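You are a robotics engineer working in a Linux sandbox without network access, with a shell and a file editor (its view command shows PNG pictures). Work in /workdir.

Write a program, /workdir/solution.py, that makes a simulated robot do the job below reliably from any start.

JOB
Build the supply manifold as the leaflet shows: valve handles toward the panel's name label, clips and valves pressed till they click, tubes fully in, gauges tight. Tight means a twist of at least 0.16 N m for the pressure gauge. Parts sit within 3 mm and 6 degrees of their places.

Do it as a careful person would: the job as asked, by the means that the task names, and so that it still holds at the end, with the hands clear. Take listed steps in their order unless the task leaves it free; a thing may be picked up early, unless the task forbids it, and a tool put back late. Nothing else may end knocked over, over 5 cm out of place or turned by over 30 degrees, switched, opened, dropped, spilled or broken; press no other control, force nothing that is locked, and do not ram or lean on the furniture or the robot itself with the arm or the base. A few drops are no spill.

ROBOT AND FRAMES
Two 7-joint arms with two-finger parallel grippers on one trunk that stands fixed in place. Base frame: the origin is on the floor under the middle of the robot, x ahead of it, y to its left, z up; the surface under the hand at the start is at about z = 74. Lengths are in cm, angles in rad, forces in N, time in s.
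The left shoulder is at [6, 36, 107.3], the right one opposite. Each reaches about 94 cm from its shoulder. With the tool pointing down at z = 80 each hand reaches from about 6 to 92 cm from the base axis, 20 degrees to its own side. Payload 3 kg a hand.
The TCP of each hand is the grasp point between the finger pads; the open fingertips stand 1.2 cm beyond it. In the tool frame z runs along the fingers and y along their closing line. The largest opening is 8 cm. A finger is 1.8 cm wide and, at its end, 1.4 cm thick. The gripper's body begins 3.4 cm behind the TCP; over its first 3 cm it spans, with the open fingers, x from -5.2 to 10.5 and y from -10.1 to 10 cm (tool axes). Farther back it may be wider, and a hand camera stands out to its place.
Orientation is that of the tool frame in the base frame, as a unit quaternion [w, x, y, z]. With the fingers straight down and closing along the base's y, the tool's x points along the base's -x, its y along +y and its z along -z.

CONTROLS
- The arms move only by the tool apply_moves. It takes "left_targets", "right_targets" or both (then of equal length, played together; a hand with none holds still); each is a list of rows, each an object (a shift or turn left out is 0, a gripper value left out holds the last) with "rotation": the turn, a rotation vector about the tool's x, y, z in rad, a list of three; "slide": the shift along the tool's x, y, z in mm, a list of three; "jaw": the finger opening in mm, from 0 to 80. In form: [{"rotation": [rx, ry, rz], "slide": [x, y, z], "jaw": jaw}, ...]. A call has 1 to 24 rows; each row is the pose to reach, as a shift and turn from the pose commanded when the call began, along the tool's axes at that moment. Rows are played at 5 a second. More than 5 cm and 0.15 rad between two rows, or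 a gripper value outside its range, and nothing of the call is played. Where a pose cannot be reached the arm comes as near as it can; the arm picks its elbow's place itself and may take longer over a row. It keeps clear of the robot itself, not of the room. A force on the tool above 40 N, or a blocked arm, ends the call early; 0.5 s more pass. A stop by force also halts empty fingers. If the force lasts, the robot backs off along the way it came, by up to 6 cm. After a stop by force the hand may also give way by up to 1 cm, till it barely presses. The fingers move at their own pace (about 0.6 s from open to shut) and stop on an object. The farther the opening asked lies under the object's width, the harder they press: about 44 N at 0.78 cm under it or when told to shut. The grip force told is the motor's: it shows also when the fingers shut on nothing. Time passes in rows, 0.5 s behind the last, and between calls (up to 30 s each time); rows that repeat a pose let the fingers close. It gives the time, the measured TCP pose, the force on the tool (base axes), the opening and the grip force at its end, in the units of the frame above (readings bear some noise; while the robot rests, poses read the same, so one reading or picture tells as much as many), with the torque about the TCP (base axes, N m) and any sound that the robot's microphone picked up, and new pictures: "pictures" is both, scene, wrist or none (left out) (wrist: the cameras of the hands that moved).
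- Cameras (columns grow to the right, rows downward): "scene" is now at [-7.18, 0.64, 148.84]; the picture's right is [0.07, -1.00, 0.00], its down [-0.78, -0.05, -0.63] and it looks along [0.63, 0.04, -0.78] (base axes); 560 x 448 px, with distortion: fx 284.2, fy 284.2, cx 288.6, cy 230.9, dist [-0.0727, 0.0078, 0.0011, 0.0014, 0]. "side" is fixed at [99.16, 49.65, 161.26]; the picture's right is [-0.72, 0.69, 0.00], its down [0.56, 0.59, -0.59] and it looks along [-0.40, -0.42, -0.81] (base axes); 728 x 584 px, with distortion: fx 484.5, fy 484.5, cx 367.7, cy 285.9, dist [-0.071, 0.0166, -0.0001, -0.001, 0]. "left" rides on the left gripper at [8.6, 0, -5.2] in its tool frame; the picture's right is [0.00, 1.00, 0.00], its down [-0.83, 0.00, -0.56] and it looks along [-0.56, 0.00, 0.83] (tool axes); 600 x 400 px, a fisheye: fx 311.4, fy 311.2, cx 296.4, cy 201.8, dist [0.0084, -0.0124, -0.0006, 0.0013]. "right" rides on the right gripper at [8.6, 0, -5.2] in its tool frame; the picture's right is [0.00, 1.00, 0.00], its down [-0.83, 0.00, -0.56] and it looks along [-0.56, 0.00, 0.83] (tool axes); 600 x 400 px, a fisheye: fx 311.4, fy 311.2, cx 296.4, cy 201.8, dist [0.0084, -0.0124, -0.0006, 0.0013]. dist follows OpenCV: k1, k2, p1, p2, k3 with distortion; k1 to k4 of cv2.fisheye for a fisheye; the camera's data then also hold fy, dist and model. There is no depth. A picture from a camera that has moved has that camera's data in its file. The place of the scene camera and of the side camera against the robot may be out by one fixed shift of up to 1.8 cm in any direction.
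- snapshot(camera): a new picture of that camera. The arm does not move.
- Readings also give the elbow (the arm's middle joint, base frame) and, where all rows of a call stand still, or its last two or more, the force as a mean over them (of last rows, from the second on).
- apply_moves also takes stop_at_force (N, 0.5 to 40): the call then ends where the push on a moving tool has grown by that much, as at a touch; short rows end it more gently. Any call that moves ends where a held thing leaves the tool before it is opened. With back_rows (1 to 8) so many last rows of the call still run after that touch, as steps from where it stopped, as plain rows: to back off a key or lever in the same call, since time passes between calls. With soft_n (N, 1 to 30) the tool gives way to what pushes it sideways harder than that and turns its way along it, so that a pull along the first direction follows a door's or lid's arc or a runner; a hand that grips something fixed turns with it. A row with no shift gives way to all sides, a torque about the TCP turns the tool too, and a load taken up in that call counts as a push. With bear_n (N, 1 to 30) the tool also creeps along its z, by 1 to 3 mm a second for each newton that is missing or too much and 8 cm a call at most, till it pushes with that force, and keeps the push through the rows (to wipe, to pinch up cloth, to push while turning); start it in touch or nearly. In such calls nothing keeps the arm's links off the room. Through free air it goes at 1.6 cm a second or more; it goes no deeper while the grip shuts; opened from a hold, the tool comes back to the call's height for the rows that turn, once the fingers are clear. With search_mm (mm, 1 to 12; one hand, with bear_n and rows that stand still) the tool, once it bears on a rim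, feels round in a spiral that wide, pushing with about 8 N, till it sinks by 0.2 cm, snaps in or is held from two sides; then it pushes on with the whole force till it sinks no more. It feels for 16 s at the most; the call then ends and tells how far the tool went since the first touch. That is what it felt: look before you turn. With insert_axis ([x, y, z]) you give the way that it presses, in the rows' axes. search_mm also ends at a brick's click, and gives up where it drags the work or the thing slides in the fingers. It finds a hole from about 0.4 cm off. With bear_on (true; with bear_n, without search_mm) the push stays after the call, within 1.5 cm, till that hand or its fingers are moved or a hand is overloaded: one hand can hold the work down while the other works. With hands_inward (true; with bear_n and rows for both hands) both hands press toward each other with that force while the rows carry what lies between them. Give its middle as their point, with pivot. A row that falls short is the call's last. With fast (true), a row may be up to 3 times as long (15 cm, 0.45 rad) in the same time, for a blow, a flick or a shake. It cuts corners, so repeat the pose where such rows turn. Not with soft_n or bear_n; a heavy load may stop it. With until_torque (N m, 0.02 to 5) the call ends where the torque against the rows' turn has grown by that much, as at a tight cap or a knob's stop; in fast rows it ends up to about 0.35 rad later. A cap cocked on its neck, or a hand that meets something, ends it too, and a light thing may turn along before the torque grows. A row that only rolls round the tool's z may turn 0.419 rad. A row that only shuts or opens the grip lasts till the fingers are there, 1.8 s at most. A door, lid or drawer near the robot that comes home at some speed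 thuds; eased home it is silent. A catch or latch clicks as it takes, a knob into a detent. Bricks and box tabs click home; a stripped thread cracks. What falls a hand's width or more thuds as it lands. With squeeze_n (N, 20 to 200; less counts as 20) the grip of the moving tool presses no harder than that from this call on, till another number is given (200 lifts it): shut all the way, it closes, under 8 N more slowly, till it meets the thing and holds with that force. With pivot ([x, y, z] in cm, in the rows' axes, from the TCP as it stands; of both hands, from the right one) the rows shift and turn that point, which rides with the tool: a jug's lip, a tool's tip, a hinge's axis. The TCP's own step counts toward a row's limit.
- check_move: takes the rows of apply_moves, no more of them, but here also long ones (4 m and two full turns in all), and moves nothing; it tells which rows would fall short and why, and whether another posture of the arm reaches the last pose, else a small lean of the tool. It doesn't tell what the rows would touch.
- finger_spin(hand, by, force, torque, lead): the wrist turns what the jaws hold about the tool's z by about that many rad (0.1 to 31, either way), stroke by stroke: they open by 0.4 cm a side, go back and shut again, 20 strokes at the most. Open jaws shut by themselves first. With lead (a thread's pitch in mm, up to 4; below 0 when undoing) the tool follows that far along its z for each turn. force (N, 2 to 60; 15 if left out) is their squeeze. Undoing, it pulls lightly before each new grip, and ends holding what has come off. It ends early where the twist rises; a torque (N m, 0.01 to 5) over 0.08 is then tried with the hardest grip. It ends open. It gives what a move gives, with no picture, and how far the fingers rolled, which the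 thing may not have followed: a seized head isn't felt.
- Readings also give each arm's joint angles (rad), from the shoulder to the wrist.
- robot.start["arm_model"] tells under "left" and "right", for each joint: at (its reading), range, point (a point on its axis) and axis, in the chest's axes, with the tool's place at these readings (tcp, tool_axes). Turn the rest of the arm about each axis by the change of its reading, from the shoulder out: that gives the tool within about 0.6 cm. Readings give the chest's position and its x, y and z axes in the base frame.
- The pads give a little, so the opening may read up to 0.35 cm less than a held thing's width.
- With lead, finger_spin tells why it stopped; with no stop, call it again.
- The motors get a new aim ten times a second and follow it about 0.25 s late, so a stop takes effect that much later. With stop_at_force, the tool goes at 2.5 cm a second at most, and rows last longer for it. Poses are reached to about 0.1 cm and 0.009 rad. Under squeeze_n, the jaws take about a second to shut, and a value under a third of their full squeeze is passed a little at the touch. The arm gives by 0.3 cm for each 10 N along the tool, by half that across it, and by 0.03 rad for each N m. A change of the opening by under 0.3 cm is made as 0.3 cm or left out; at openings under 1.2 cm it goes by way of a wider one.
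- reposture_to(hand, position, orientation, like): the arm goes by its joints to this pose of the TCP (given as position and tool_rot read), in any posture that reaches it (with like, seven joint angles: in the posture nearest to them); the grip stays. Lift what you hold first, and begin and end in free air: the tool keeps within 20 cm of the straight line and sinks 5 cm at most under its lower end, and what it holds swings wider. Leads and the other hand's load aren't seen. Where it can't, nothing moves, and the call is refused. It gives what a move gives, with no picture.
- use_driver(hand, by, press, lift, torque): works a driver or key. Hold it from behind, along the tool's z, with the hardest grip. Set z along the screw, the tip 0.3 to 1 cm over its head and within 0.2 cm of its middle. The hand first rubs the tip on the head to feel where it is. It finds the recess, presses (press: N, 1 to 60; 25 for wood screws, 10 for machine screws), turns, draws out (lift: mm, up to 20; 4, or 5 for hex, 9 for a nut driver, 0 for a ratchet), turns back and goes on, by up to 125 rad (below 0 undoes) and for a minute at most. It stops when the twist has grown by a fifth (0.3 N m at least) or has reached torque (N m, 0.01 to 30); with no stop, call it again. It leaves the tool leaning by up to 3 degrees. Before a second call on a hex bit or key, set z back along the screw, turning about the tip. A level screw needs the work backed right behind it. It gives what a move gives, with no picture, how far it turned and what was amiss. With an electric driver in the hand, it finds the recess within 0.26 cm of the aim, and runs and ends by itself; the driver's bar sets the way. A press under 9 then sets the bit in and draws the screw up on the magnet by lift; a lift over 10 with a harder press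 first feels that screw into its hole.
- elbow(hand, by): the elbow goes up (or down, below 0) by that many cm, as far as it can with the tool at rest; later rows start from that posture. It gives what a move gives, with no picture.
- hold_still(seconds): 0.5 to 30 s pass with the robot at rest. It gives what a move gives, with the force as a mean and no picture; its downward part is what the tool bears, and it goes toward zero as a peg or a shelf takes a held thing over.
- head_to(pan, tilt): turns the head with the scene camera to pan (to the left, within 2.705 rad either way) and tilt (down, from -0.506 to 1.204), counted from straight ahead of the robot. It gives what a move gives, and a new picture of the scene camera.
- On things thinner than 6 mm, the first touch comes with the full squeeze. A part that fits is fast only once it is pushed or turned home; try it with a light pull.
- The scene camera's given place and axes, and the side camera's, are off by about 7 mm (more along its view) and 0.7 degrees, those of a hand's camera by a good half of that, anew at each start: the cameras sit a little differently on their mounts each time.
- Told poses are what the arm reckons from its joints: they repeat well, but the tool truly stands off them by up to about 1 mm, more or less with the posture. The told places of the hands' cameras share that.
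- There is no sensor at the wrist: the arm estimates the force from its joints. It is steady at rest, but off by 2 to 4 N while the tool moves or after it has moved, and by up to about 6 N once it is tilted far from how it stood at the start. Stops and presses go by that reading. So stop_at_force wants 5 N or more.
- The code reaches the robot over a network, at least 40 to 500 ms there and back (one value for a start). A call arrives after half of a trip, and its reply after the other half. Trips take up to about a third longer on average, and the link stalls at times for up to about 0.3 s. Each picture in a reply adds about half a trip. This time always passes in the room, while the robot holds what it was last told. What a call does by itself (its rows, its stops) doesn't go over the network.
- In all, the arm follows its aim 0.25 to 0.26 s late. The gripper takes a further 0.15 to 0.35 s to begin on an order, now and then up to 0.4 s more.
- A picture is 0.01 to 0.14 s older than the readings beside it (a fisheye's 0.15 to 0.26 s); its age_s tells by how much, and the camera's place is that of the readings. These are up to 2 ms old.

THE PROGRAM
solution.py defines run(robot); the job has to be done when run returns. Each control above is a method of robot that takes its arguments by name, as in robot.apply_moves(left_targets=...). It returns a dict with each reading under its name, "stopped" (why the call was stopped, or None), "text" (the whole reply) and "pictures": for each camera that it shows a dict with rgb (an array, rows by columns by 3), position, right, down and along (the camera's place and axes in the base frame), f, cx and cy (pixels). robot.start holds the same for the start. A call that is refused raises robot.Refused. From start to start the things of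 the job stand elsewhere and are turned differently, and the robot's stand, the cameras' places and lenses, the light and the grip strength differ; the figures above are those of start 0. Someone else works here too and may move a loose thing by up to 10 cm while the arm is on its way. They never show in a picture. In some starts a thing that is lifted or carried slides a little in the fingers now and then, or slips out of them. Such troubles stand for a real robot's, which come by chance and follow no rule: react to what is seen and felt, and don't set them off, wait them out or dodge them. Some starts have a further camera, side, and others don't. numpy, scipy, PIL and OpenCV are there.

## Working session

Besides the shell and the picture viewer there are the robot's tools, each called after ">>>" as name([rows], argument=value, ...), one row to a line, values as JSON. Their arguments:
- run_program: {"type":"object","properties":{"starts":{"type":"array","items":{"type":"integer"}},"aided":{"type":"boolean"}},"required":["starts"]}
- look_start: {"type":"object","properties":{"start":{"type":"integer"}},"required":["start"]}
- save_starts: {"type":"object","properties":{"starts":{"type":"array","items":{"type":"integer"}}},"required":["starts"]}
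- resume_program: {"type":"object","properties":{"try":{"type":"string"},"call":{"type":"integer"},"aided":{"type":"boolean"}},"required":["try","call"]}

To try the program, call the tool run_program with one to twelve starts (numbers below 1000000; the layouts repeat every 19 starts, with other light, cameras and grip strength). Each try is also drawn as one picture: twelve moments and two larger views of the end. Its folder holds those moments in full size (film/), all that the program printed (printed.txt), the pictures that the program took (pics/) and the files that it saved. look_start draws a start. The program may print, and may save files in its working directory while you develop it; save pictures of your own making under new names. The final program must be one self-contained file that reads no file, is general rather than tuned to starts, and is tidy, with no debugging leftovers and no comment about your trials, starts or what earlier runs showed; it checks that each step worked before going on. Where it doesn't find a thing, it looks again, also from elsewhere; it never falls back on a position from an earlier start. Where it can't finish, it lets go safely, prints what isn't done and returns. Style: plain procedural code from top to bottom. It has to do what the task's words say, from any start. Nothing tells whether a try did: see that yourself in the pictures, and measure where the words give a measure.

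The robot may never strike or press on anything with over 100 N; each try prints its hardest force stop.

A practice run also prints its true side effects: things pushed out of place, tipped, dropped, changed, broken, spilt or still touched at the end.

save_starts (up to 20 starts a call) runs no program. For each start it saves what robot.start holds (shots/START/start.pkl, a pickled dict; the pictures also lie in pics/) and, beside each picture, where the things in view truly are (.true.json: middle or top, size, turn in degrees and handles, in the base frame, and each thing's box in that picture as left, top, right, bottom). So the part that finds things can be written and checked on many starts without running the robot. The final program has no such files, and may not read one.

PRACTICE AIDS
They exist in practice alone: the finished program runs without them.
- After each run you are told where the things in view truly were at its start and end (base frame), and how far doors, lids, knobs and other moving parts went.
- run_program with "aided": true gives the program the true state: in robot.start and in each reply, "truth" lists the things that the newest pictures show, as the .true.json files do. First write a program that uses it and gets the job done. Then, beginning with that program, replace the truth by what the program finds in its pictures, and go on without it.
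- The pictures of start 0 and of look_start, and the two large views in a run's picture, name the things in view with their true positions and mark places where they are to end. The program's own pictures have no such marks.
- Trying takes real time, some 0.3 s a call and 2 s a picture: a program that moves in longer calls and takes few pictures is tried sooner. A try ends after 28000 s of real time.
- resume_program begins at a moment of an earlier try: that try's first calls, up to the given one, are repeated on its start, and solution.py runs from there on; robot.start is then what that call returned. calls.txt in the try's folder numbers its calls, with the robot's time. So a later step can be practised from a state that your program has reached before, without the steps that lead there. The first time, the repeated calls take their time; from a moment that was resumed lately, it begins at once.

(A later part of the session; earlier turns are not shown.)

View /workdir/v/a.png

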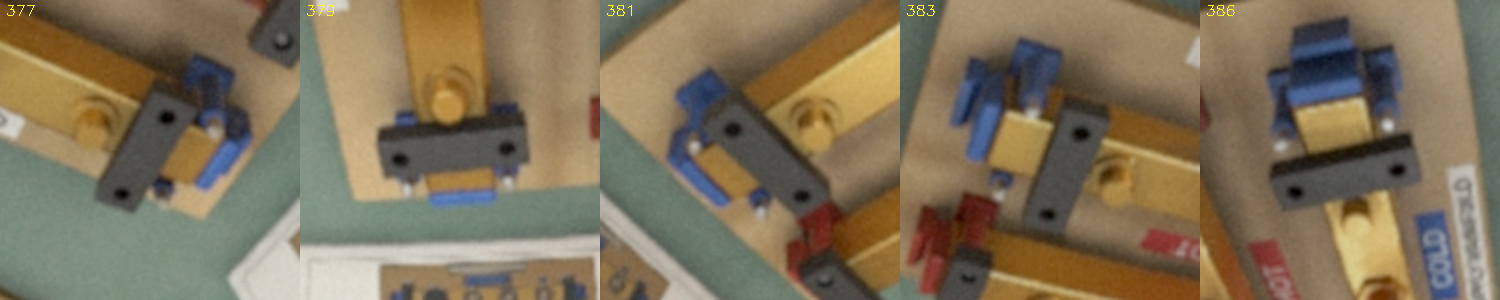

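```bash
cd /workdir && wc -l src/*
```

```text
   120 src/a_head.py
    84 src/b_kin.py
   201 src/c_shapes.py
   344 src/d_move.py
   303 src/e_see.py
   306 src/f_find.py
   311 src/g_grasp.py
   323 src/h_look.py
   530 src/i_work.py
   115 src/x_dev.py
  2637 total
```

```bash
cd /workdir && cat src/h_look.py
```

```text
# ---------------------------------------------------------------- looking

CAMERA = frame((8.6, 0, -5.2), (-0.563, 0, 0.8265), Y)
STOCK = {"header": {"red": 1, "blue": 1}, "tube": {"red": 3, "blue": 3}, "gauge": {None: 2},
         "valve": {"red": 3, "blue": 3}, "clip": {None: 4}}
UNSEEN = TABLE + 8.6


def look(arm):
    """A new view from a hand's camera."""
    hands = np.concatenate([hand_solids(tool_pose(which), opening(which), which == arm) for which in ARMS])
    loads = [(hold.thing, placed(hold.thing.pose, hold.thing.solids, 0.2)) for hold in state.holds.values()]
    for _, solids in loads:
        solids["colour"] = COLOURS.index("other")
    view = new_view(arm, state.robot.snapshot(camera=arm)["pictures"][arm], hands, loads)
    return read_colours(view) if arm in state.gain else view


def view_pose(target, distance, bearing, slant):
    """The tool pose at which its camera looks at the target, `slant` off the vertical."""
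    turned = turn(Z, bearing) @ turn(Y, 0.598 - slant) @ DOWN
    camera = turned @ CAMERA
    return moved(turned, np.asarray(target) - camera[..., :3, 2] * distance - camera[..., :3, 3])


def views_from(arm, poses):
    """Views, one by one, from those of the tool poses that the hand gets to."""
    for where in poses:
        clear = room_around(obstacles(), where[None], carried_points(arm))[0] >= 0.3
        if clear and posture(arm, where[None])[1][0] > 0.05:
            try:
                travel(arm, where, detours=OTHER[arm] not in state.holds)
            except Setback:
                continue
            yield look(arm)


def free_arms(target):
    """The arms that hold nothing, the nearer first."""
    return sorted(set(ARMS) - set(state.holds), key=lambda arm: norm(state.model[arm].points[0] - target))


def look_round(target, distance=24):
    """Views of a place from several sides."""
    views = []
    for arm in free_arms(target):
        if len(views) < 4:
            bearings = SIDE[arm] * np.array([1.0, 0.0, -1.0, -2.0, -3.0])
            overhead = view_pose(target, distance + 4, 0, 0.1)
            views += views_from(arm, [*view_pose(target, distance, bearings, 0.55), overhead])
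    return views


def tour():
    """Views of the whole table: from high up, round the middle, round each side, and from straight above."""
    stations = [(26, 30, 42, 0, 0.35), (30, 4, 42, -0.4, 0.45)]
    stations += [(21, 3, 30, bearing, 0.5) for bearing in (0.9, -0.2, -1.5, -2.8)]
    stations += [(22, 34, 32, bearing, 0.55) for bearing in (-3, -2, -1, 0, 1)]
    stations += [(36, 30, 29, 0, 0.3), (22, 44, 29, 0, 0.15), (8, 34, 29, 0, 0.15), (16, 20, 29, 0, 0.15)]
    views = []
    for arm, side in SIDE.items():
        poses = [view_pose((state.front + x, state.middle + side * y, TABLE + 2), distance, side * bearing, slant)
                 for x, y, distance, bearing, slant in stations]
        views += views_from(arm, poses)
        retire(arm)
    return views


def lay_ground(level, doubt):
    """Starts the ground afresh at a level, with the walls and the stand behind the leaflet."""
    xs, ys = (CORNER[:, None, None] + CELL * np.indices(CELLS)).astype(np.float32)
    state.ground = np.where((ys > state.left - 1) | (xs > state.back - 1), WALL, level).astype(np.float32)
    for leaflet in (thing for thing in state.things if thing.kind == "leaflet"):
        x, y, _ = leaflet.pose[:3, 3]
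        across = (xs - x) * leaflet.pose[0, 1] + (ys - y) * leaflet.pose[1, 1]
        behind = (xs - x) * leaflet.pose[1, 1] - (ys - y) * leaflet.pose[0, 1] + doubt
        slope = np.minimum(TABLE + 1 + behind / math.tan(LEAN), TABLE + 27 + doubt)
        state.ground = np.maximum(state.ground, np.float32(slope * (np.abs(across) < 21 + doubt) * (behind > 0)))


def look_ahead():
    """Finds the table and the leaflet with the head's camera."""
    for pan, tilt in ((0, 0.9), (0.1, 0.8), (-0.1, 1.0)):
        picture = command("head_to", pan=pan, tilt=tilt)["pictures"]["scene"]
        state.gain["scene"] = white_balance([picture["rgb"]])
        view = read_colours(new_view("scene", picture))
        if find_table(view):
            state.things = find_leaflet(view)
            if state.things:
                return
    raise Setback("the table with the leaflet is not in sight")


def survey():
    """Finds everything on the table, and how the hands' cameras sit on their mounts."""
    look_ahead()
    leaflet = state.things[0]
    lay_ground(UNSEEN, 2.0)
    views = tour()
    for arm in ARMS:
        state.gain[arm] = white_balance([view.rgb for view in views if view.camera == arm])
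    views = [read_colours(view) for view in views]
    find(evidence(views), views, "panel", {None: 1})
    if state.things[-1].kind != "panel":
        raise Setback("the panel is not in sight")
    state.panel = state.things[-1]
    refine(views, [state.panel], (), (10, 8, 6, 4, 3), [flat_prior(state.panel)], calibrate=True)
    refine(best_views(views, leaflet, 10), [leaflet], [state.panel], (16, 12, 8, 5, 3))
    volume = evidence(views)
    lay_ground(TABLE, 0.4)
    mark_cloth(volume)
    for kind, wanted in {"board": {None: 2}, **STOCK}.items():
        find(volume, views, kind, wanted)
    mark_pegs()
    for _ in range(2):
        beliefs = [belief(thing, 0.5) for thing in state.things[1:]]
        refine(views, state.things[1:], [leaflet], (3, 2), beliefs, calibrate=True)
    if lacking():
        search()


def belief(thing, give):
    """The prior of a known thing."""
    if thing.mounted:
        home = state.panel.pose @ thing.home
        return prior(thing, home, home, [0.12, 0.1, 0.03, 0.008, 0.04 / thing.size, 0.12 / thing.size])
    return resting_prior(thing, give) if thing.kind in PARTS else flat_prior(thing, give)


def loose_parts():
    return [thing for thing in standing() if thing.kind in PARTS and not thing.mounted]


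def forget(things):
    """Drops things from what is known; till they are found again, the hands keep high near their places."""
    state.things = [thing for thing in state.things if not among(thing, things)]
    state.lost += things


def lacking():
    """How many parts of each kind and colour have no known place."""
    counts = {kind: {colour: count - sum((thing.kind, thing.colour) == (kind, colour) for thing in state.things)
                     for colour, count in wanted.items()} for kind, wanted in STOCK.items()}
    return {kind: {colour: count for colour, count in wanted.items() if count > 0}
            for kind, wanted in counts.items() if max(wanted.values()) > 0}


def take_stock(views, hints):
    """Checks the known things against new views, and searches these for the parts that are lacking."""
    if not fit_panel(views, 1.0):
        find_panel(views)
    forget(astray(views, loose_parts(), loose_parts()))
    volume = evidence(views) if lacking() else None
    for kind, wanted in lacking().items():
        known = len(state.things)
        find(volume, views, kind, wanted, [hint.pose for hint in hints if hint.kind == kind])
        astray(views, state.things[known:], state.things[known:])


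def search(hints=()):
    """Looks for the lost things: round their last places first, then all over the table."""
    hints, spots = [*state.lost, *hints], [thing.pose[:2, 3] for thing in state.lost]
    ground, raised = state.ground, np.maximum(state.ground, UNSEEN)
    try:
        while spots:
            spot = np.clip(spots[0], (state.front + 5, state.right + 5), (state.front + 50, state.left - 10))
            spots = [other for other in spots[1:] if norm(other - spot) > 12]
            state.ground = raised
            views = look_round(np.append(spot, TABLE + 2), 30)
            state.ground = ground
            take_stock(views, hints)
        if lacking():
            state.ground = raised
            views = tour()
            state.ground = ground
            take_stock(views, hints)
    finally:
        state.ground, state.lost = ground, []


def astray(views, things, updated=()):
    """Those of the things that the views show not to be in their places; the `updated` keep their fitted poses."""
    things, gone = [thing for thing in things if best_views(views, thing, 1)], []
    if not things:
        return []
    before = [thing.pose for thing in things]
    others = [thing for thing in standing() if not among(thing, things)]
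    found = refine(views, things, others, (8, 6, 4, 3), [belief(thing, 0.2) for thing in things])
    for index, thing in enumerate(things):
        thing.support, thing.border = support(found, index)
        if not among(thing, updated):
            thing.pose = before[index]
        if thing.border > 25 and thing.support < (LIKELY if among(thing, updated) else 0.25):
            gone.append(thing)
        elif thing.border > 8 and thing.support < 0.25 and bareness(views, thing) > 0.35:
            gone.append(thing)
    return gone


def check_surroundings(views, target):
    """Checks that the loose parts still are where they were, and fits the target's pose anew."""
    gone = astray(views, [thing for thing in loose_parts() if gap(thing.pose, target.pose)[0] < 28], [target])
    if gone:
        forget(gone)
        raise Setback(f"a {gone[0].kind} is no longer where it was")


def handle_offset(views, valve):
    """How far along its axis a valve's handle sits from the middle of its body."""
    found, ends = refine(views, [valve], neighbours(valve), (4, 3, 3), [belief(valve, 0.2)]), np.zeros((2, 2, 2))
    for edges in found:
        along, handle = edges.normals @ valve.pose[:3, 2], edges.owners == len(valve.solids) - 1
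        trust = edges.clear * edges.worth * (np.abs(along) > 0.8) / (1 + (edges.offsets / 2.5) ** 4)
        np.add.at(ends, (1 * handle, 1 * (along > 0)), np.stack([trust * edges.offsets * edges.pixel, trust], 1))
    (body_low, body_high), (handle_low, handle_high) = ends[..., 0] / (ends[..., 1] + 0.2)
    return (handle_high - handle_low - body_high + body_low) / 2


def tell_ends(valve):
    """Looks straight across a lying valve to tell its ends apart: the handle sits a little nearer the lower one."""
    across = np.cross(Z, valve.pose[:3, 2])
    bearing = math.atan2(across[1], across[0]) + math.pi * (across @ valve.pose[:3, 1] < 0)
    stations = [(0, 0.45), (0, 0.15), (math.pi, 0.0), (1.57, 0.0), (-1.57, 0.0), (0.8, 0.0), (-0.8, 0.0)]
    poses = [view_pose(valve.pose[:3, 3], distance, bearing + swing, slant)
             for distance in (19, 23, 28) for swing, slant in stations]
    views, offset = [], 0
    for view in itertools.chain(*(views_from(arm, poses) for arm in free_arms(valve.pose[:3, 3]))):
        views.append(view)
        check_surroundings(views, valve)
        offset = handle_offset(views, valve)
        if len(views) > 4 or len(views) > 1 and abs(offset) > 0.025:
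            break
    if offset > 0:
        valve.pose = valve.pose @ FLIP
    valve.top_known = True


def carry_panel(before):
    """Lets the mounted parts follow the panel from its former pose."""
    for thing in state.things:
        if thing.mounted:
            thing.pose = state.panel.pose @ inverse(before) @ thing.pose


def fit_panel(views, give):
    """Fits the panel to the views; tells whether they bear it out."""
    panel = state.panel
    for reaches in ((10, 7, 5), (4, 3, 3)):
        before = panel.pose
        found = refine(views, [panel], neighbours(panel), reaches, [flat_prior(panel, give)])
        panel.support, panel.border = support(found)
        carry_panel(before)
    return panel.support > 0.35 or panel.border < 40


def find_panel(views):
    """Finds the panel again, after someone has moved it."""
    panel, tried = state.panel, []
    for where, _ in itertools.islice(flat_guesses(evidence(views), "panel"), 12):
        if norm(where[:3, 3] - panel.pose[:3, 3]) < 25 or tried:
            before, panel.pose = panel.pose, where
            carry_panel(before)
            fit_panel(views, 3.0)
            fit_panel(views, 3.0)
            tried.append((panel.support * (panel.border > 40), panel.pose))
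    share, where = max(tried, key=lambda entry: entry[0], default=(0, panel.pose))
    before, panel.pose = panel.pose, where
    carry_panel(before)
    if share < LIKELY:
        raise Setback("the panel is not in sight")


PADS = np.array([(x, 0, z) for x in (-0.7, 0, 0.7) for z in (-0.3, 0.3, 0.9)])


def pinched(hold, tool):
    """Whether both pads would touch the held part as it is placed now."""
    solids = placed(hold.thing.pose, hold.thing.solids)
    return all(distance_to(solids, place(tool, PADS + side * hold.width / 2 * Y)).min() < 0.25 for side in (-1, 1))


def fit_held(arm, views):
    """Measures how a part sits in the fingers; a slide is believed only where it fits the views clearly better.

    One camera always has the same sight of the part, so its small corrections are not added up.
    """
    hold, tool = state.holds[arm], tool_pose(arm)
    thing, expected = hold.thing, tool @ hold.correction @ inverse(hold.grasp)
    slides = combinations(shift(x=np.array([0, 0.6, -0.6])), shift(z=np.array([0, 0.6, -0.6])),
                          turn(Y, np.array([0, 0.3, -0.3])))
    slides = sorted(slides, key=lambda slide: norm(move_vector(slide) * [1, 1, 1, 2, 2, 2]))
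    cases = [(np.eye(4), [0.12, 0.04, 0.06, 0.02, 0.025 + 0.005 * WEIGHT[thing.kind], 0.02], (12, 9, 7, 5, 4, 4), 0.0)]
    cases += [(slide, [0.3, 0.05, 0.3, 0.04, 0.15, 0.04], (16, 12, 9, 7, 5, 4, 4), 0.12) for slide in slides]
    tried = [(0.25, thing.pose)]
    for slide, spreads, reaches, handicap in cases:
        thing.pose = tool @ slide @ inverse(tool) @ expected
        found = refine(views, [thing], neighbours(thing, 25), reaches, [prior(thing, thing.pose, tool, spreads)])
        tried.append(((support(found)[0] - handicap) * pinched(hold, tool), thing.pose))
        if not handicap and gainsaid(found) < 0.11:
            # Nothing speaks of a slide, even if the part's borders do not show against what is behind it.
            tried.append((0.45, tried[0][1]))
            break
        if tried[-1][0] > SURE:
            break
    thing.support, thing.pose = max(tried, key=lambda entry: entry[0])
    distance, angle = gap(expected, thing.pose)
    slid = distance + 3 * angle > 0.55
    hold.grasp = inverse(thing.pose) @ tool
    hold.correction = np.eye(4) if slid or len(views) > 1 else inverse(tool) @ expected @ hold.grasp
    hold.doubtful = len(views) == 1 and (hold.doubtful or slid or thing.support < 0.45)


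def side_views(arm):
    """Views of what one hand holds, from the other hand's camera."""
    other, target = OTHER[arm], state.holds[arm].thing.pose[:3, 3]
    bearings = SIDE[other] * np.array([-1.4, -0.7, -2.1, 0.0])
    poses = np.concatenate([view_pose(target, distance, bearings, 0.95) for distance in (27, 33)])
    apart = distance_to(carried_solids(arm, tool_pose(arm)), place(poses, PALM_POINTS[::4])).min(1)
    views = list(itertools.islice(views_from(other, poses[apart > 5]), 2))
    retire(other)
    return views
```

```bash
cd /workdir && cat src/i_work.py
```

```text
# ---------------------------------------------------------------- picking up, handing over, setting down

def holder():
    return next(iter(state.holds), None)


def slack_opening(width):
    return min(width + 2 * SLACK, 8.0)


def shut_on(arm, thing, width):
    """Closes the fingers on a part, and checks by their opening that they have it."""
    set_jaws(arm, 0)
    set_jaws(arm, 0)
    if not width - 0.45 < opening(arm) < width + 0.3:
        raise failure(arm, tool_pose(arm), f"the {arm} fingers did not close on the {thing.kind} as they should")


def take_hold(arm, thing, grasp, width):
    hold = SimpleNamespace(thing=thing, grasp=grasp, width=width, correction=np.eye(4), doubtful=False, tries=0)
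    state.holds = {arm: hold}
    thing.pose = tool_pose(arm) @ inverse(grasp)


def withdraw(arm, width, distance=5.0):
    """Opens the fingers and draws them straight back."""
    room = finger_room(obstacles(), tool_pose(arm)[None], np.array([width + 2 * SLACK]))[0]
    cramped = arm in state.holds and room == 0
    state.holds.pop(arm, None)
    set_jaws(arm, width + SLACK if cramped else slack_opening(width))
    for reach in (distance, distance / 2):
        path = tool_pose(arm) @ shift(z=-np.linspace(0, reach, 5))
        if follow(arm, joints(arm), path[None])[1][0] > room_to_keep(arm, joints(arm)) - 0.03:
            return glide(arm, path[-1], 1.0)


def leave_edge(arm):
    """Carries a part from near the table's front edge inward, along the lane where it can be kept lowest."""
    here, maps = tool_pose(arm), obstacles()
    if load_risk(arm, moved(here, 10 * Z)) < 0.05:
        return
    offsets = 1.2 * (np.indices((13, 25, 6)).reshape(3, -1).T - 12 * Y)
    tools, aloft = moved(here, offsets), moved(here, offsets * (X + Y) + 10 * Z)
    angles, missed = track(arm, np.tile(joints(arm), (len(tools), 1)), tools, 5)
    free = (room_around(maps, tools, carried_points(arm)) >= NARROW) | ~offsets[:, :2].any(1)
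    free &= (missed < 0.1) & (joint_room(arm, angles) > 0.08) & (links_room(maps, arm, angles) > 0.5)
    free &= arms_apart(arm, angles, joints(OTHER[arm])[None]) > 3 * WIDE
    tolls, steps = np.where(free, 0.02 + load_risk(arm, tools), 100), cdist(offsets, offsets)
    costs, before = dijkstra((steps < 1.8) * steps * tolls, indices=norm(offsets).argmin(), return_predecessors=True)
    lane = [(costs + 12 * load_risk(arm, aloft)).argmin()]
    while before[lane[0]] >= 0:
        lane.insert(0, before[lane[0]])
    if len(lane) > 1 and clear_of_other(arm, SimpleNamespace(path=tools[lane], trail=angles[lane]), joints(OTHER[arm])):
        glide(arm, tools[lane[1:]], 1.5)


def pick(plan):
    """Picks a part up, after looking on the way down whether it and its neighbours are still in place."""
    arm, thing, jaw = plan.arm, plan.thing, slack_opening(plan.width)
    above = thing.pose @ plan.grasp @ shift(z=-4)
    for lookout in (moved(above, 10 * Z), moved(above, 6 * Z)):
        if posture(arm, lookout[None])[1][0] > 0.05:
            travel(arm, lookout, jaw)
            check_surroundings([look(arm)], thing)
            break
    travel(arm, thing.pose @ plan.grasp @ shift(z=-4), jaw)
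    check_surroundings([look(arm)], thing)
    if posture(arm, (thing.pose @ plan.grasp)[None])[1][0] < 0:
        raise failure(arm, tool_pose(arm), f"the {thing.kind} lies out of the {arm} hand's reach")
    try:
        glide(arm, thing.pose @ plan.grasp @ shift(z=-np.array([3.0, 0.0])), 0.5, stop_at_force=9)
        shut_on(arm, thing, plan.width)
        take_hold(arm, thing, plan.grasp, plan.width)
        glide(arm, moved(tool_pose(arm), 4 * Z), 0.6, stop_at_force=14 + 2 * WEIGHT[thing.kind])
    except Setback:
        forget([thing])
        withdraw(arm, plan.width)
        raise
    fit_held(arm, [look(arm)])
    leave_edge(arm)


def hand_over(giver, way):
    """Passes the held part to the other hand, which takes it by another grasp."""
    taker, hold = OTHER[giver], state.holds[giver]
    thing = hold.thing
    travel(giver, way.meeting @ hold.grasp)
    travel(taker, thing.pose @ way.grasp @ shift(z=-STAND_OFF), slack_opening(way.width))
    glide(taker, thing.pose @ way.grasp @ shift(z=-5), 1.0)
    try:
        fit_held(giver, [look(giver), look(taker)])
        if hands_apart(hold.grasp, hold.width, way.grasp, way.width) < 1.1:
            raise Setback(f"the {thing.kind} has shifted in the fingers")
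        glide(taker, thing.pose @ way.grasp @ shift(z=-np.array([3.5, 0.0])), 0.5, stop_at_force=9)
        shut_on(taker, thing, way.width)
    except Setback:
        withdraw(taker, way.width, STAND_OFF)
        raise
    take_hold(taker, thing, way.grasp, way.width)
    withdraw(giver, hold.width, STAND_OFF)
    fit_held(taker, [look(taker)])
    retire(giver)


def best_twin(arm, goal):
    """The cost of bringing the held part to the goal as it is gripped, and the goal's twin for which that holds."""
    hold = state.holds[arm]
    goals = moved(goal, 0.12 * Z) @ SYMMETRIES[hold.thing.kind]
    costs = hand_costs(goals @ hold.grasp, np.full(len(goals), hold.width - SLACK), obstacles(), steepest=1.0)[arm]
    return costs.min(), SYMMETRIES[hold.thing.kind][costs.argmin()]


def bring_within_grasp(goal, mounting, change_hands):
    """Hands the held part over if that is planned or its grasp does not suit the goal; gives the arm that has it."""
    for _ in range(2):
        arm = holder()
        hold = state.holds[arm]
        cost, twin = best_twin(arm, goal)
        if np.isfinite(cost) and not change_hands:
            hold.thing.pose, hold.grasp = hold.thing.pose @ inverse(twin), twin @ hold.grasp
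            return arm
        way = plan_handover(hold.thing.kind, arm, hold.grasp[None], np.array([hold.width]), np.zeros(1),
                            wishes_for(hold.thing, goal, mounting)[OTHER[arm]])
        if way is None and not np.isfinite(cost):
            break
        if way:
            hand_over(arm, way)
        change_hands = False
    raise Setback(f"the {hold.thing.kind} is not gripped in a way that suits its place")


def set_down(arm, goal):
    """Sets the held part down gently, and checks that it stays there."""
    hold = state.holds[arm]
    travel(arm, moved(goal @ hold.grasp, 4 * Z))
    fit_held(arm, [look(arm)])
    glide(arm, moved(goal @ hold.grasp, 1.0 * Z), 0.8)
    play(arm, paced(np.array([tool_pose(arm), *[moved(goal @ hold.grasp, -0.05 * Z)] * 2]), 0.25), stop_at_force=7)
    withdraw(arm, hold.width, 4.0)
    forget(astray([look(arm)], [hold.thing], [hold.thing]))


def get_rid_of_load():
    """Sets the held part down at any free place, in any way that its grasp allows."""
    arm = holder()
    hold = state.holds[arm]
    rests = [lying_turn(hold.thing, hold.thing.pose), lying_turn(hold.thing, DOWN @ inverse(hold.grasp)), np.eye(4)]
    poses, crowding = (part[:6000:3] for part in parking_poses(hold.thing, rests))
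    for lift in (0, 0.3, 1.0, 2.5):
        goals = moved(poses, lift * Z)
        widths = np.full(len(goals), hold.width)
        costs = crowding + hand_costs(goals @ hold.grasp, widths, obstacles(), steepest=1.1)[arm]
        if np.isfinite(costs).any():
            return set_down(arm, goals[costs.argmin()])
    raise Setback(f"there is no place to set the {hold.thing.kind} down")


def let_go():
    """Lowers the held part till it touches whatever is under it, and releases it there."""
    arm = holder()
    with contextlib.suppress(Setback):
        glide(arm, moved(tool_pose(arm), (TABLE - tool_pose(arm)[2, 3]) * Z), 0.3, stop_at_force=7)
    withdraw(arm, state.holds[arm].width)


# ---------------------------------------------------------------- mounting

# How high over its seat a part first meets it, and how high it may be stopped once it has found the way in.
ENTRY = {"header": 3.9, "clip": 1.0, "gauge": 1.05, "valve": 1.8, "tube": 1.9}
ENTERED = {"header": 0.45, "clip": 0.55, "gauge": 0.8, "valve": 0.9, "tube": 0.9}
CLICKING = ("clip", "valve")
FULL_PUSH, TUBE_PUSH, GIVE = 32.0, 24.0, np.array([0.015, 0.015, 0.045])

# Shifts across the tool at which a tube is tried; more lie along its x, which the hand's camera sees as depth.
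SPOTS = [(0, 0), (-0.14, 0), (0.13, 0), (-0.07, 0.12), (-0.07, -0.12), (-0.28, 0), (0.07, 0.12), (0.07, -0.12),
         (-0.21, 0.12), (-0.21, -0.12), (0.27, 0), (-0.42, 0), (-0.1, 0)]


def leaflet_steps():
    """The leaflet's steps in their order: each part, what it goes on, and its place on that and on the panel."""
    def step(kind, colour, on, *position):
        offset = shift(*position)
        return SimpleNamespace(kind=kind, colour=colour, on=on, offset=offset, home=on.home @ offset, part=None,
                               searches=0)
    panel = SimpleNamespace(part=state.panel, home=np.eye(4))
    headers = [step("header", colour, panel, 0, row, 4.28) for colour, row in ROW.items()]
    steps = headers + [step("clip", None, panel, end * SADDLE, row, 6.33) for row in ROW.values() for end in (-1, 1)]
    steps += [step("gauge", None, header, NIPPLE, 0, 3.92) for header in headers]
    for header in headers:
        valves = [step("valve", header.colour, header, along, 0, 5.0) for along in STUBS[::-1]]
        steps += valves + [step("tube", header.colour, valve, 0, 0, 4.7) for valve in valves]
    return steps


def seat_of(step):
    """Where a step's part belongs: upright, and square to the panel."""
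    return pose((step.on.part.pose @ step.offset)[:3, 3], state.panel.pose[:3, :3])


def height_over_seat(thing, step):
    return thing.pose[2, 3] - seat_of(step)[2, 3]


def fit_seat(step, views):
    if not fit_panel(views, 0.3):
        state.lost.append(state.panel)
        raise Setback("the panel is no longer where it was")
    if step.on.part.mounted:
        astray(views, [step.on.part], [step.on.part])


def line_up(arm, step):
    """Brings the held part right over its seat, by sight of both."""
    hold = state.holds[arm]
    travel(arm, moved(seat_of(step) @ hold.grasp, (ENTRY[step.kind] + max(3, 0.6 * hold.thing.size)) * Z))
    for attempt in range(5):
        views = [look(arm)]
        fit_seat(step, views)
        fit_held(arm, views)
        if attempt < 3 and hold.doubtful or attempt == 0 and hold.tries > 1:
            views += side_views(arm)
            fit_seat(step, views)
            fit_held(arm, views)
        aim = moved(seat_of(step), (ENTRY[step.kind] + 0.5) * Z)
        distance, angle = gap(hold.thing.pose, aim)
        if distance < 0.08 and angle * hold.thing.size < 0.1:
            break
        glide(arm, aim @ hold.grasp, 0.5, stop_at_force=9)


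def nudge(arm, offset):
    """Shifts the pose that the hand is told to hold, along the base's axes; tells whether that was stopped."""
    return bool(play(arm, [moved(tool_pose(arm), offset)] * 2)["stopped"])


def press(arm, free, lowest, full=FULL_PUSH):
    """Pushes down step by step, with the sideways load kept off, till it clicks, bears in full or gets too low.

    `free` is the hand's force reading in the air.
    """
    clicks, borne = state.clicks, 0
    for _ in range(12):
        push = force(arm) - free
        borne += push[2] > full - 3
        if state.clicks > clicks or borne > 1 or tool_pose(arm)[2, 3] < lowest:
            break
        borne += 2 * nudge(arm, (push - min(push[2] + 8, full) * Z) * GIVE)


def ease_off(arm, free):
    """Takes the push off the hand."""
    pressed = tool_pose(arm)[2, 3]
    for _ in range(4):
        if norm(force(arm) - free) > 4.5 and tool_pose(arm)[2, 3] < pressed + 0.08:
            nudge(arm, (force(arm) - free) * GIVE * 0.8)


def feel_way_in(arm, step):
    """Lowers the held part onto its seat, and feels round for the way in if it catches.

    A tube is first lifted and tried at spots round about, since rubbing it on a valve would turn that.
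    """
    above, thing = tool_pose(arm), state.holds[arm].thing
    drop, level = (height_over_seat(thing, step) + 0.1) * Z, frame((0, 0, 0), -Z, above[:3, 0])[:3, :2]
    for spot in SPOTS if step.kind == "tube" else SPOTS[:1]:
        start = moved(above, level @ spot)
        if any(spot):
            play(arm, [moved(tool_pose(arm), (above[2, 3] - tool_pose(arm)[2, 3]) * Z)] * 2 + [start] * 2)
        play(arm, paced(np.array([start, moved(start, -drop)]), 0.3), stop_at_force=8)
        if height_over_seat(thing, step) < ENTERED[step.kind]:
            return
    play(arm, [tool_pose(arm)] * 15, bear_n=10, search_mm=4, insert_axis=(-tool_pose(arm)[2, :3]).tolist())


def push_in(arm, step):
    """Brings the held part onto its seat and presses it home."""
    hold, free, clicks = state.holds[arm], force(arm), state.clicks
    thing = hold.thing
    seated = moved(tool_pose(arm), -height_over_seat(thing, step) * Z)
    feel_way_in(arm, step)
    if step.kind in REVERSIBLE and height_over_seat(thing, step) < ENTERED[step.kind] and state.clicks == clicks:
        press(arm, free, seated[2, 3] - 0.5, FULL_PUSH if step.kind in CLICKING else TUBE_PUSH)
    lowest = tool_pose(arm)[2, 3]
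    ease_off(arm, free)
    slid = shift(z=max(-0.1 - height_over_seat(thing, step), 0))
    thing.pose, hold.grasp = thing.pose @ slid, inverse(slid) @ hold.grasp
    fit_held(arm, [look(arm)])
    reached = height_over_seat(thing, step) + lowest - tool_pose(arm)[2, 3]
    if state.clicks == clicks and reached > ENTERED[step.kind] + 0.05:
        raise failure(arm, tool_pose(arm), f"the {step.kind} did not go in")


def tighten(arm):
    """Lets go of the gauge, takes the hand onto its axis and spins it tight; tells whether it got tight."""
    hold = state.holds.pop(arm)
    socket = place(hold.thing.pose, [-1.9 * Z])[0]
    set_jaws(arm, hold.width + 1.4)
    glide(arm, frame(socket + 3.3 * Z, -Z, tool_pose(arm)[:3, 0]), 0.3, stop_at_force=9)
    for _ in range(8):
        if command("finger_spin", hand=arm, by=31, force=15, torque=0.3, lead=1.5)["stopped"]:
            break
    return bool(state.reply["stopped"]) and opening(arm) > hold.width


def sits_on_seat(thing, step, views):
    """Fits a part that was let go at its seat; tells whether it is there."""
    fit_panel(views, 0.3)
    loosely = prior(thing, thing.pose, thing.pose, [0.1, 0.1, 0.3, 0.02, 0.02, 0.05])
    thing.support, thing.border = support(refine(views, [thing], neighbours(thing), (14, 10, 7, 5, 4, 3), [loosely]))
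    distance, angle = gap(seat_of(step) @ SYMMETRIES[thing.kind], thing.pose)
    return thing.support > 0.3 and distance.min() < 0.35 and (angle.min() < 0.09 or thing.kind in ("tube", "gauge"))


def handle_angle(arm, step):
    """How far a mounted valve is turned from its right direction, by views from three sides."""
    valve, seat, views = step.part, seat_of(step), [look(arm)]
    bearings = math.atan2(*-tool_pose(arm)[1::-1, 0]) + np.array([0.8, -0.8, -1.6, 1.6, 0.0])
    poses = np.concatenate([view_pose(seat[:3, 3], distance, bearings, 0.45) for distance in (21, 26)])
    views += itertools.islice(views_from(arm, poses), 2)
    free_to_turn = prior(valve, seat, seat, [0.1, 0.1, 0.1, 0.015, 0.015, 0.1])
    refine(views, [valve], neighbours(valve), (7, 5, 4, 3), [free_to_turn])
    angle, valve.pose = turn_vector(inverse(seat) @ valve.pose)[2], seat
    return angle


def square_up(arm, step, grip, width):
    """Checks that a valve's handle points toward the label; if not, grips the valve again as before and turns it."""
    for _ in range(3):
        angle = handle_angle(arm, step)
        if abs(angle) < 0.045:
            return
        travel(arm, grip @ shift(z=-4), slack_opening(width))
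        try:
            glide(arm, grip, 0.5, stop_at_force=9)
            shut_on(arm, step.part, width)
            grip = seat_of(step) @ turn(Z, -angle) @ inverse(seat_of(step)) @ grip
            glide(arm, grip, 0.3)
        finally:
            withdraw(arm, width)
    print(f"A {step.colour} valve's handle may not point squarely toward the label.")


def mount(arm, step):
    """Mounts the held part. It counts as done on a click, or when it is seen on its seat and a gauge is also tight."""
    hold, clicks = state.holds[arm], state.clicks
    thing = hold.thing
    if step.kind == "gauge":
        retire(OTHER[arm])
    try:
        line_up(arm, step)
        push_in(arm, step)
    except Setback:
        if state.clicks == clicks:
            glide(arm, moved(tool_pose(arm), 3 * Z), 0.6)
            raise
    grip, tight = tool_pose(arm), step.kind == "gauge" and tighten(arm)
    withdraw(arm, hold.width)
    if step.kind == "gauge":
        thing.pose = seat_of(step)
    seated = sits_on_seat(thing, step, [look(arm)])
    if state.clicks == clicks and not seated:
        seated = sits_on_seat(thing, step, look_round(thing.pose[:3, 3]))
    entered = thing.support > LIKELY and gap(seat_of(step), thing.pose)[0] < ENTERED[step.kind]
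    if state.clicks > clicks or seated and (tight or step.kind in ("header", "tube")):
        thing.pose, thing.home, thing.mounted, step.part = seat_of(step), step.home, True, thing
        if step.kind == "valve":
            square_up(arm, step, grip, hold.width)
    elif entered and step.kind in CLICKING:
        thing.pose, thing.top_known = thing.pose @ FLIP, True
        raise Setback(f"the {step.kind} does not click, so it has to be turned over")
    else:
        if thing.support < SURE:
            forget([thing])
        raise Setback(f"the {step.kind} does not sit as it should")


# ---------------------------------------------------------------- the job

def recover(step):
    """After a setback: notes a part that has left the fingers, and finds what is lost."""
    for arm, hold in list(state.holds.items()):
        set_jaws(arm, 0)
        if opening(arm) < hold.width - 0.6:
            state.holds.pop(arm)
            forget([hold.thing])
    if state.lost:
        search([new_thing(step.kind, step.colour, seat_of(step))])


def in_the_way(step):
    """The loose parts that lie on the panel at or near a step's seat, the nearest first."""
    seat = place(seat_of(step), shape_of(step.kind, step.colour)["points"])[:, :2]
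    floor = height_map(loose_parts())
    found = [(cdist(seat, place(thing.pose, thing.points)[:, :2]).min(), thing) for thing in loose_parts()
             if thing.pose[2, 3] > TABLE + PANEL + 0.4 and floor[cells_of(thing.pose[:3, 3])] > TABLE + 1.5]
    return [thing for distance, thing in sorted(found, key=lambda entry: entry[0]) if distance < 3]


def next_pick(step):
    """The plan for the next pick: what lies in the way comes first."""
    candidates = [thing for thing in loose_parts() if (thing.kind, thing.colour) == (step.kind, step.colour)]
    for valve in candidates:
        if valve.kind == "valve" and not valve.top_known and abs(valve.pose[2, 2]) < 0.6:
            tell_ends(valve)
    for thing in in_the_way(step):
        if among(thing, candidates):
            plan = plan_step([thing], seat_of(step))
        else:
            plan = plan_parking(thing, access(thing, thing.pose))
        if np.isfinite(plan.cost):
            return plan
    plan = plan_step(candidates, seat_of(step)) if candidates else None
    if plan is None or not np.isfinite(plan.cost):
        step.searches += 1
        forget(candidates)
        search([new_thing(step.kind, step.colour, seat_of(step))])
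        raise Setback(f"found no {step.kind} that can be taken")
    return plan


def advance(step):
    """One pick toward a step: its part is mounted, or a part is set down where it helps."""
    if state.holds:
        hold, goal, mounting, change_hands = state.holds[holder()], seat_of(step), True, False
        if (hold.thing.kind, hold.thing.colour) != (step.kind, step.colour) or hold.tries > 1 or not state.mounting:
            return get_rid_of_load()
    else:
        plan = next_pick(step)
        state.mounting = plan.mounting
        pick(plan)
        goal, mounting, change_hands = plan.goal, plan.mounting, bool(plan.way)
    state.holds[holder()].tries += 1
    arm = bring_within_grasp(goal, mounting, change_hands)
    if mounting:
        mount(arm, step)
    else:
        set_down(arm, goal)


def accomplish(step):
    """Works at a step till it is done; gives up after many tries, or when its part is nowhere to be had."""
    for _ in range(14):
        try:
            recover(step)
            advance(step)
        except Setback as setback:
            print("Setback:", setback)
        if step.part or step.searches > 4:
            break
    return step.part is not None


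def inspect():
    """Looks the work over; a step whose part is not in its place counts as undone."""
    done = [step for step in state.steps if step.part]
    views = look_round(state.panel.pose[:3, 3] + 7 * Z, 32)
    fit_panel(views, 0.3)
    gone = astray(views, [step.part for step in done])
    for step in done:
        if among(step.part, gone) and not sits_on_seat(step.part, step, look_round(step.part.pose[:3, 3])):
            step.part.mounted = False
            forget([step.part])
            step.part = None


def begin(robot):
    """Starts with nothing known: till the table has been seen, the hands keep high above it."""
    state.robot, state.reply, state.clicks = robot, robot.start, 0
    state.model = {arm: read_arm_model(arm) for arm in ARMS}
    state.mount = {camera: np.eye(4) for camera in (*ARMS, "scene")}
    state.gain, state.holds = {}, {}
    state.things, state.lost, state.pegs, state.failed, state.steps = [], [], [], [], []
    state.ground, state.left, state.back = np.full(CELLS, UNSEEN, np.float32), np.inf, np.inf
    state.ground[cells_of(np.array([64.0, 0]))[0]:] = 103


def prepare():
    """Clears the head's view and surveys the table, more than once if need be."""
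    for _ in range(3):
        try:
            for arm in ARMS:
                glide(arm, moved(tool_pose(arm), Z * max(0, 108 - tool_pose(arm)[2, 3])), 4.0, 8)
            for arm in ARMS:
                retire(arm)
            survey()
            state.steps = leaflet_steps()
            return
        except Setback as setback:
            print("Setback:", setback)


def work():
    """Takes the leaflet's steps in their order, and once more those that the inspection finds undone."""
    for _ in range(2):
        if not state.steps or all(step.part for step in state.steps):
            return
        if not all(step.part or accomplish(step) for step in state.steps):
            return
        try:
            inspect()
        except Setback as setback:
            print("Setback:", setback)


def finish():
    """Sets down what is still held, takes the hands clear and tells what is not done."""
    for release in (get_rid_of_load, get_rid_of_load, get_rid_of_load, let_go):
        try:
            if state.holds:
                release()
        except Setback as setback:
            print("Setback:", setback)
    for arm in ARMS:
        retire(arm)
    undone = [" ".join(filter(None, (step.colour, step.kind))) for step in state.steps if not step.part]
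    if not state.steps:
        print("Nothing is done: the panel and the leaflet were not found.")
    else:
        print("Not mounted: " + ", ".join(undone) if undone else "The manifold is built.")


def run(robot):
    begin(robot)
    try:
        prepare()
        work()
    finally:
        finish()
```

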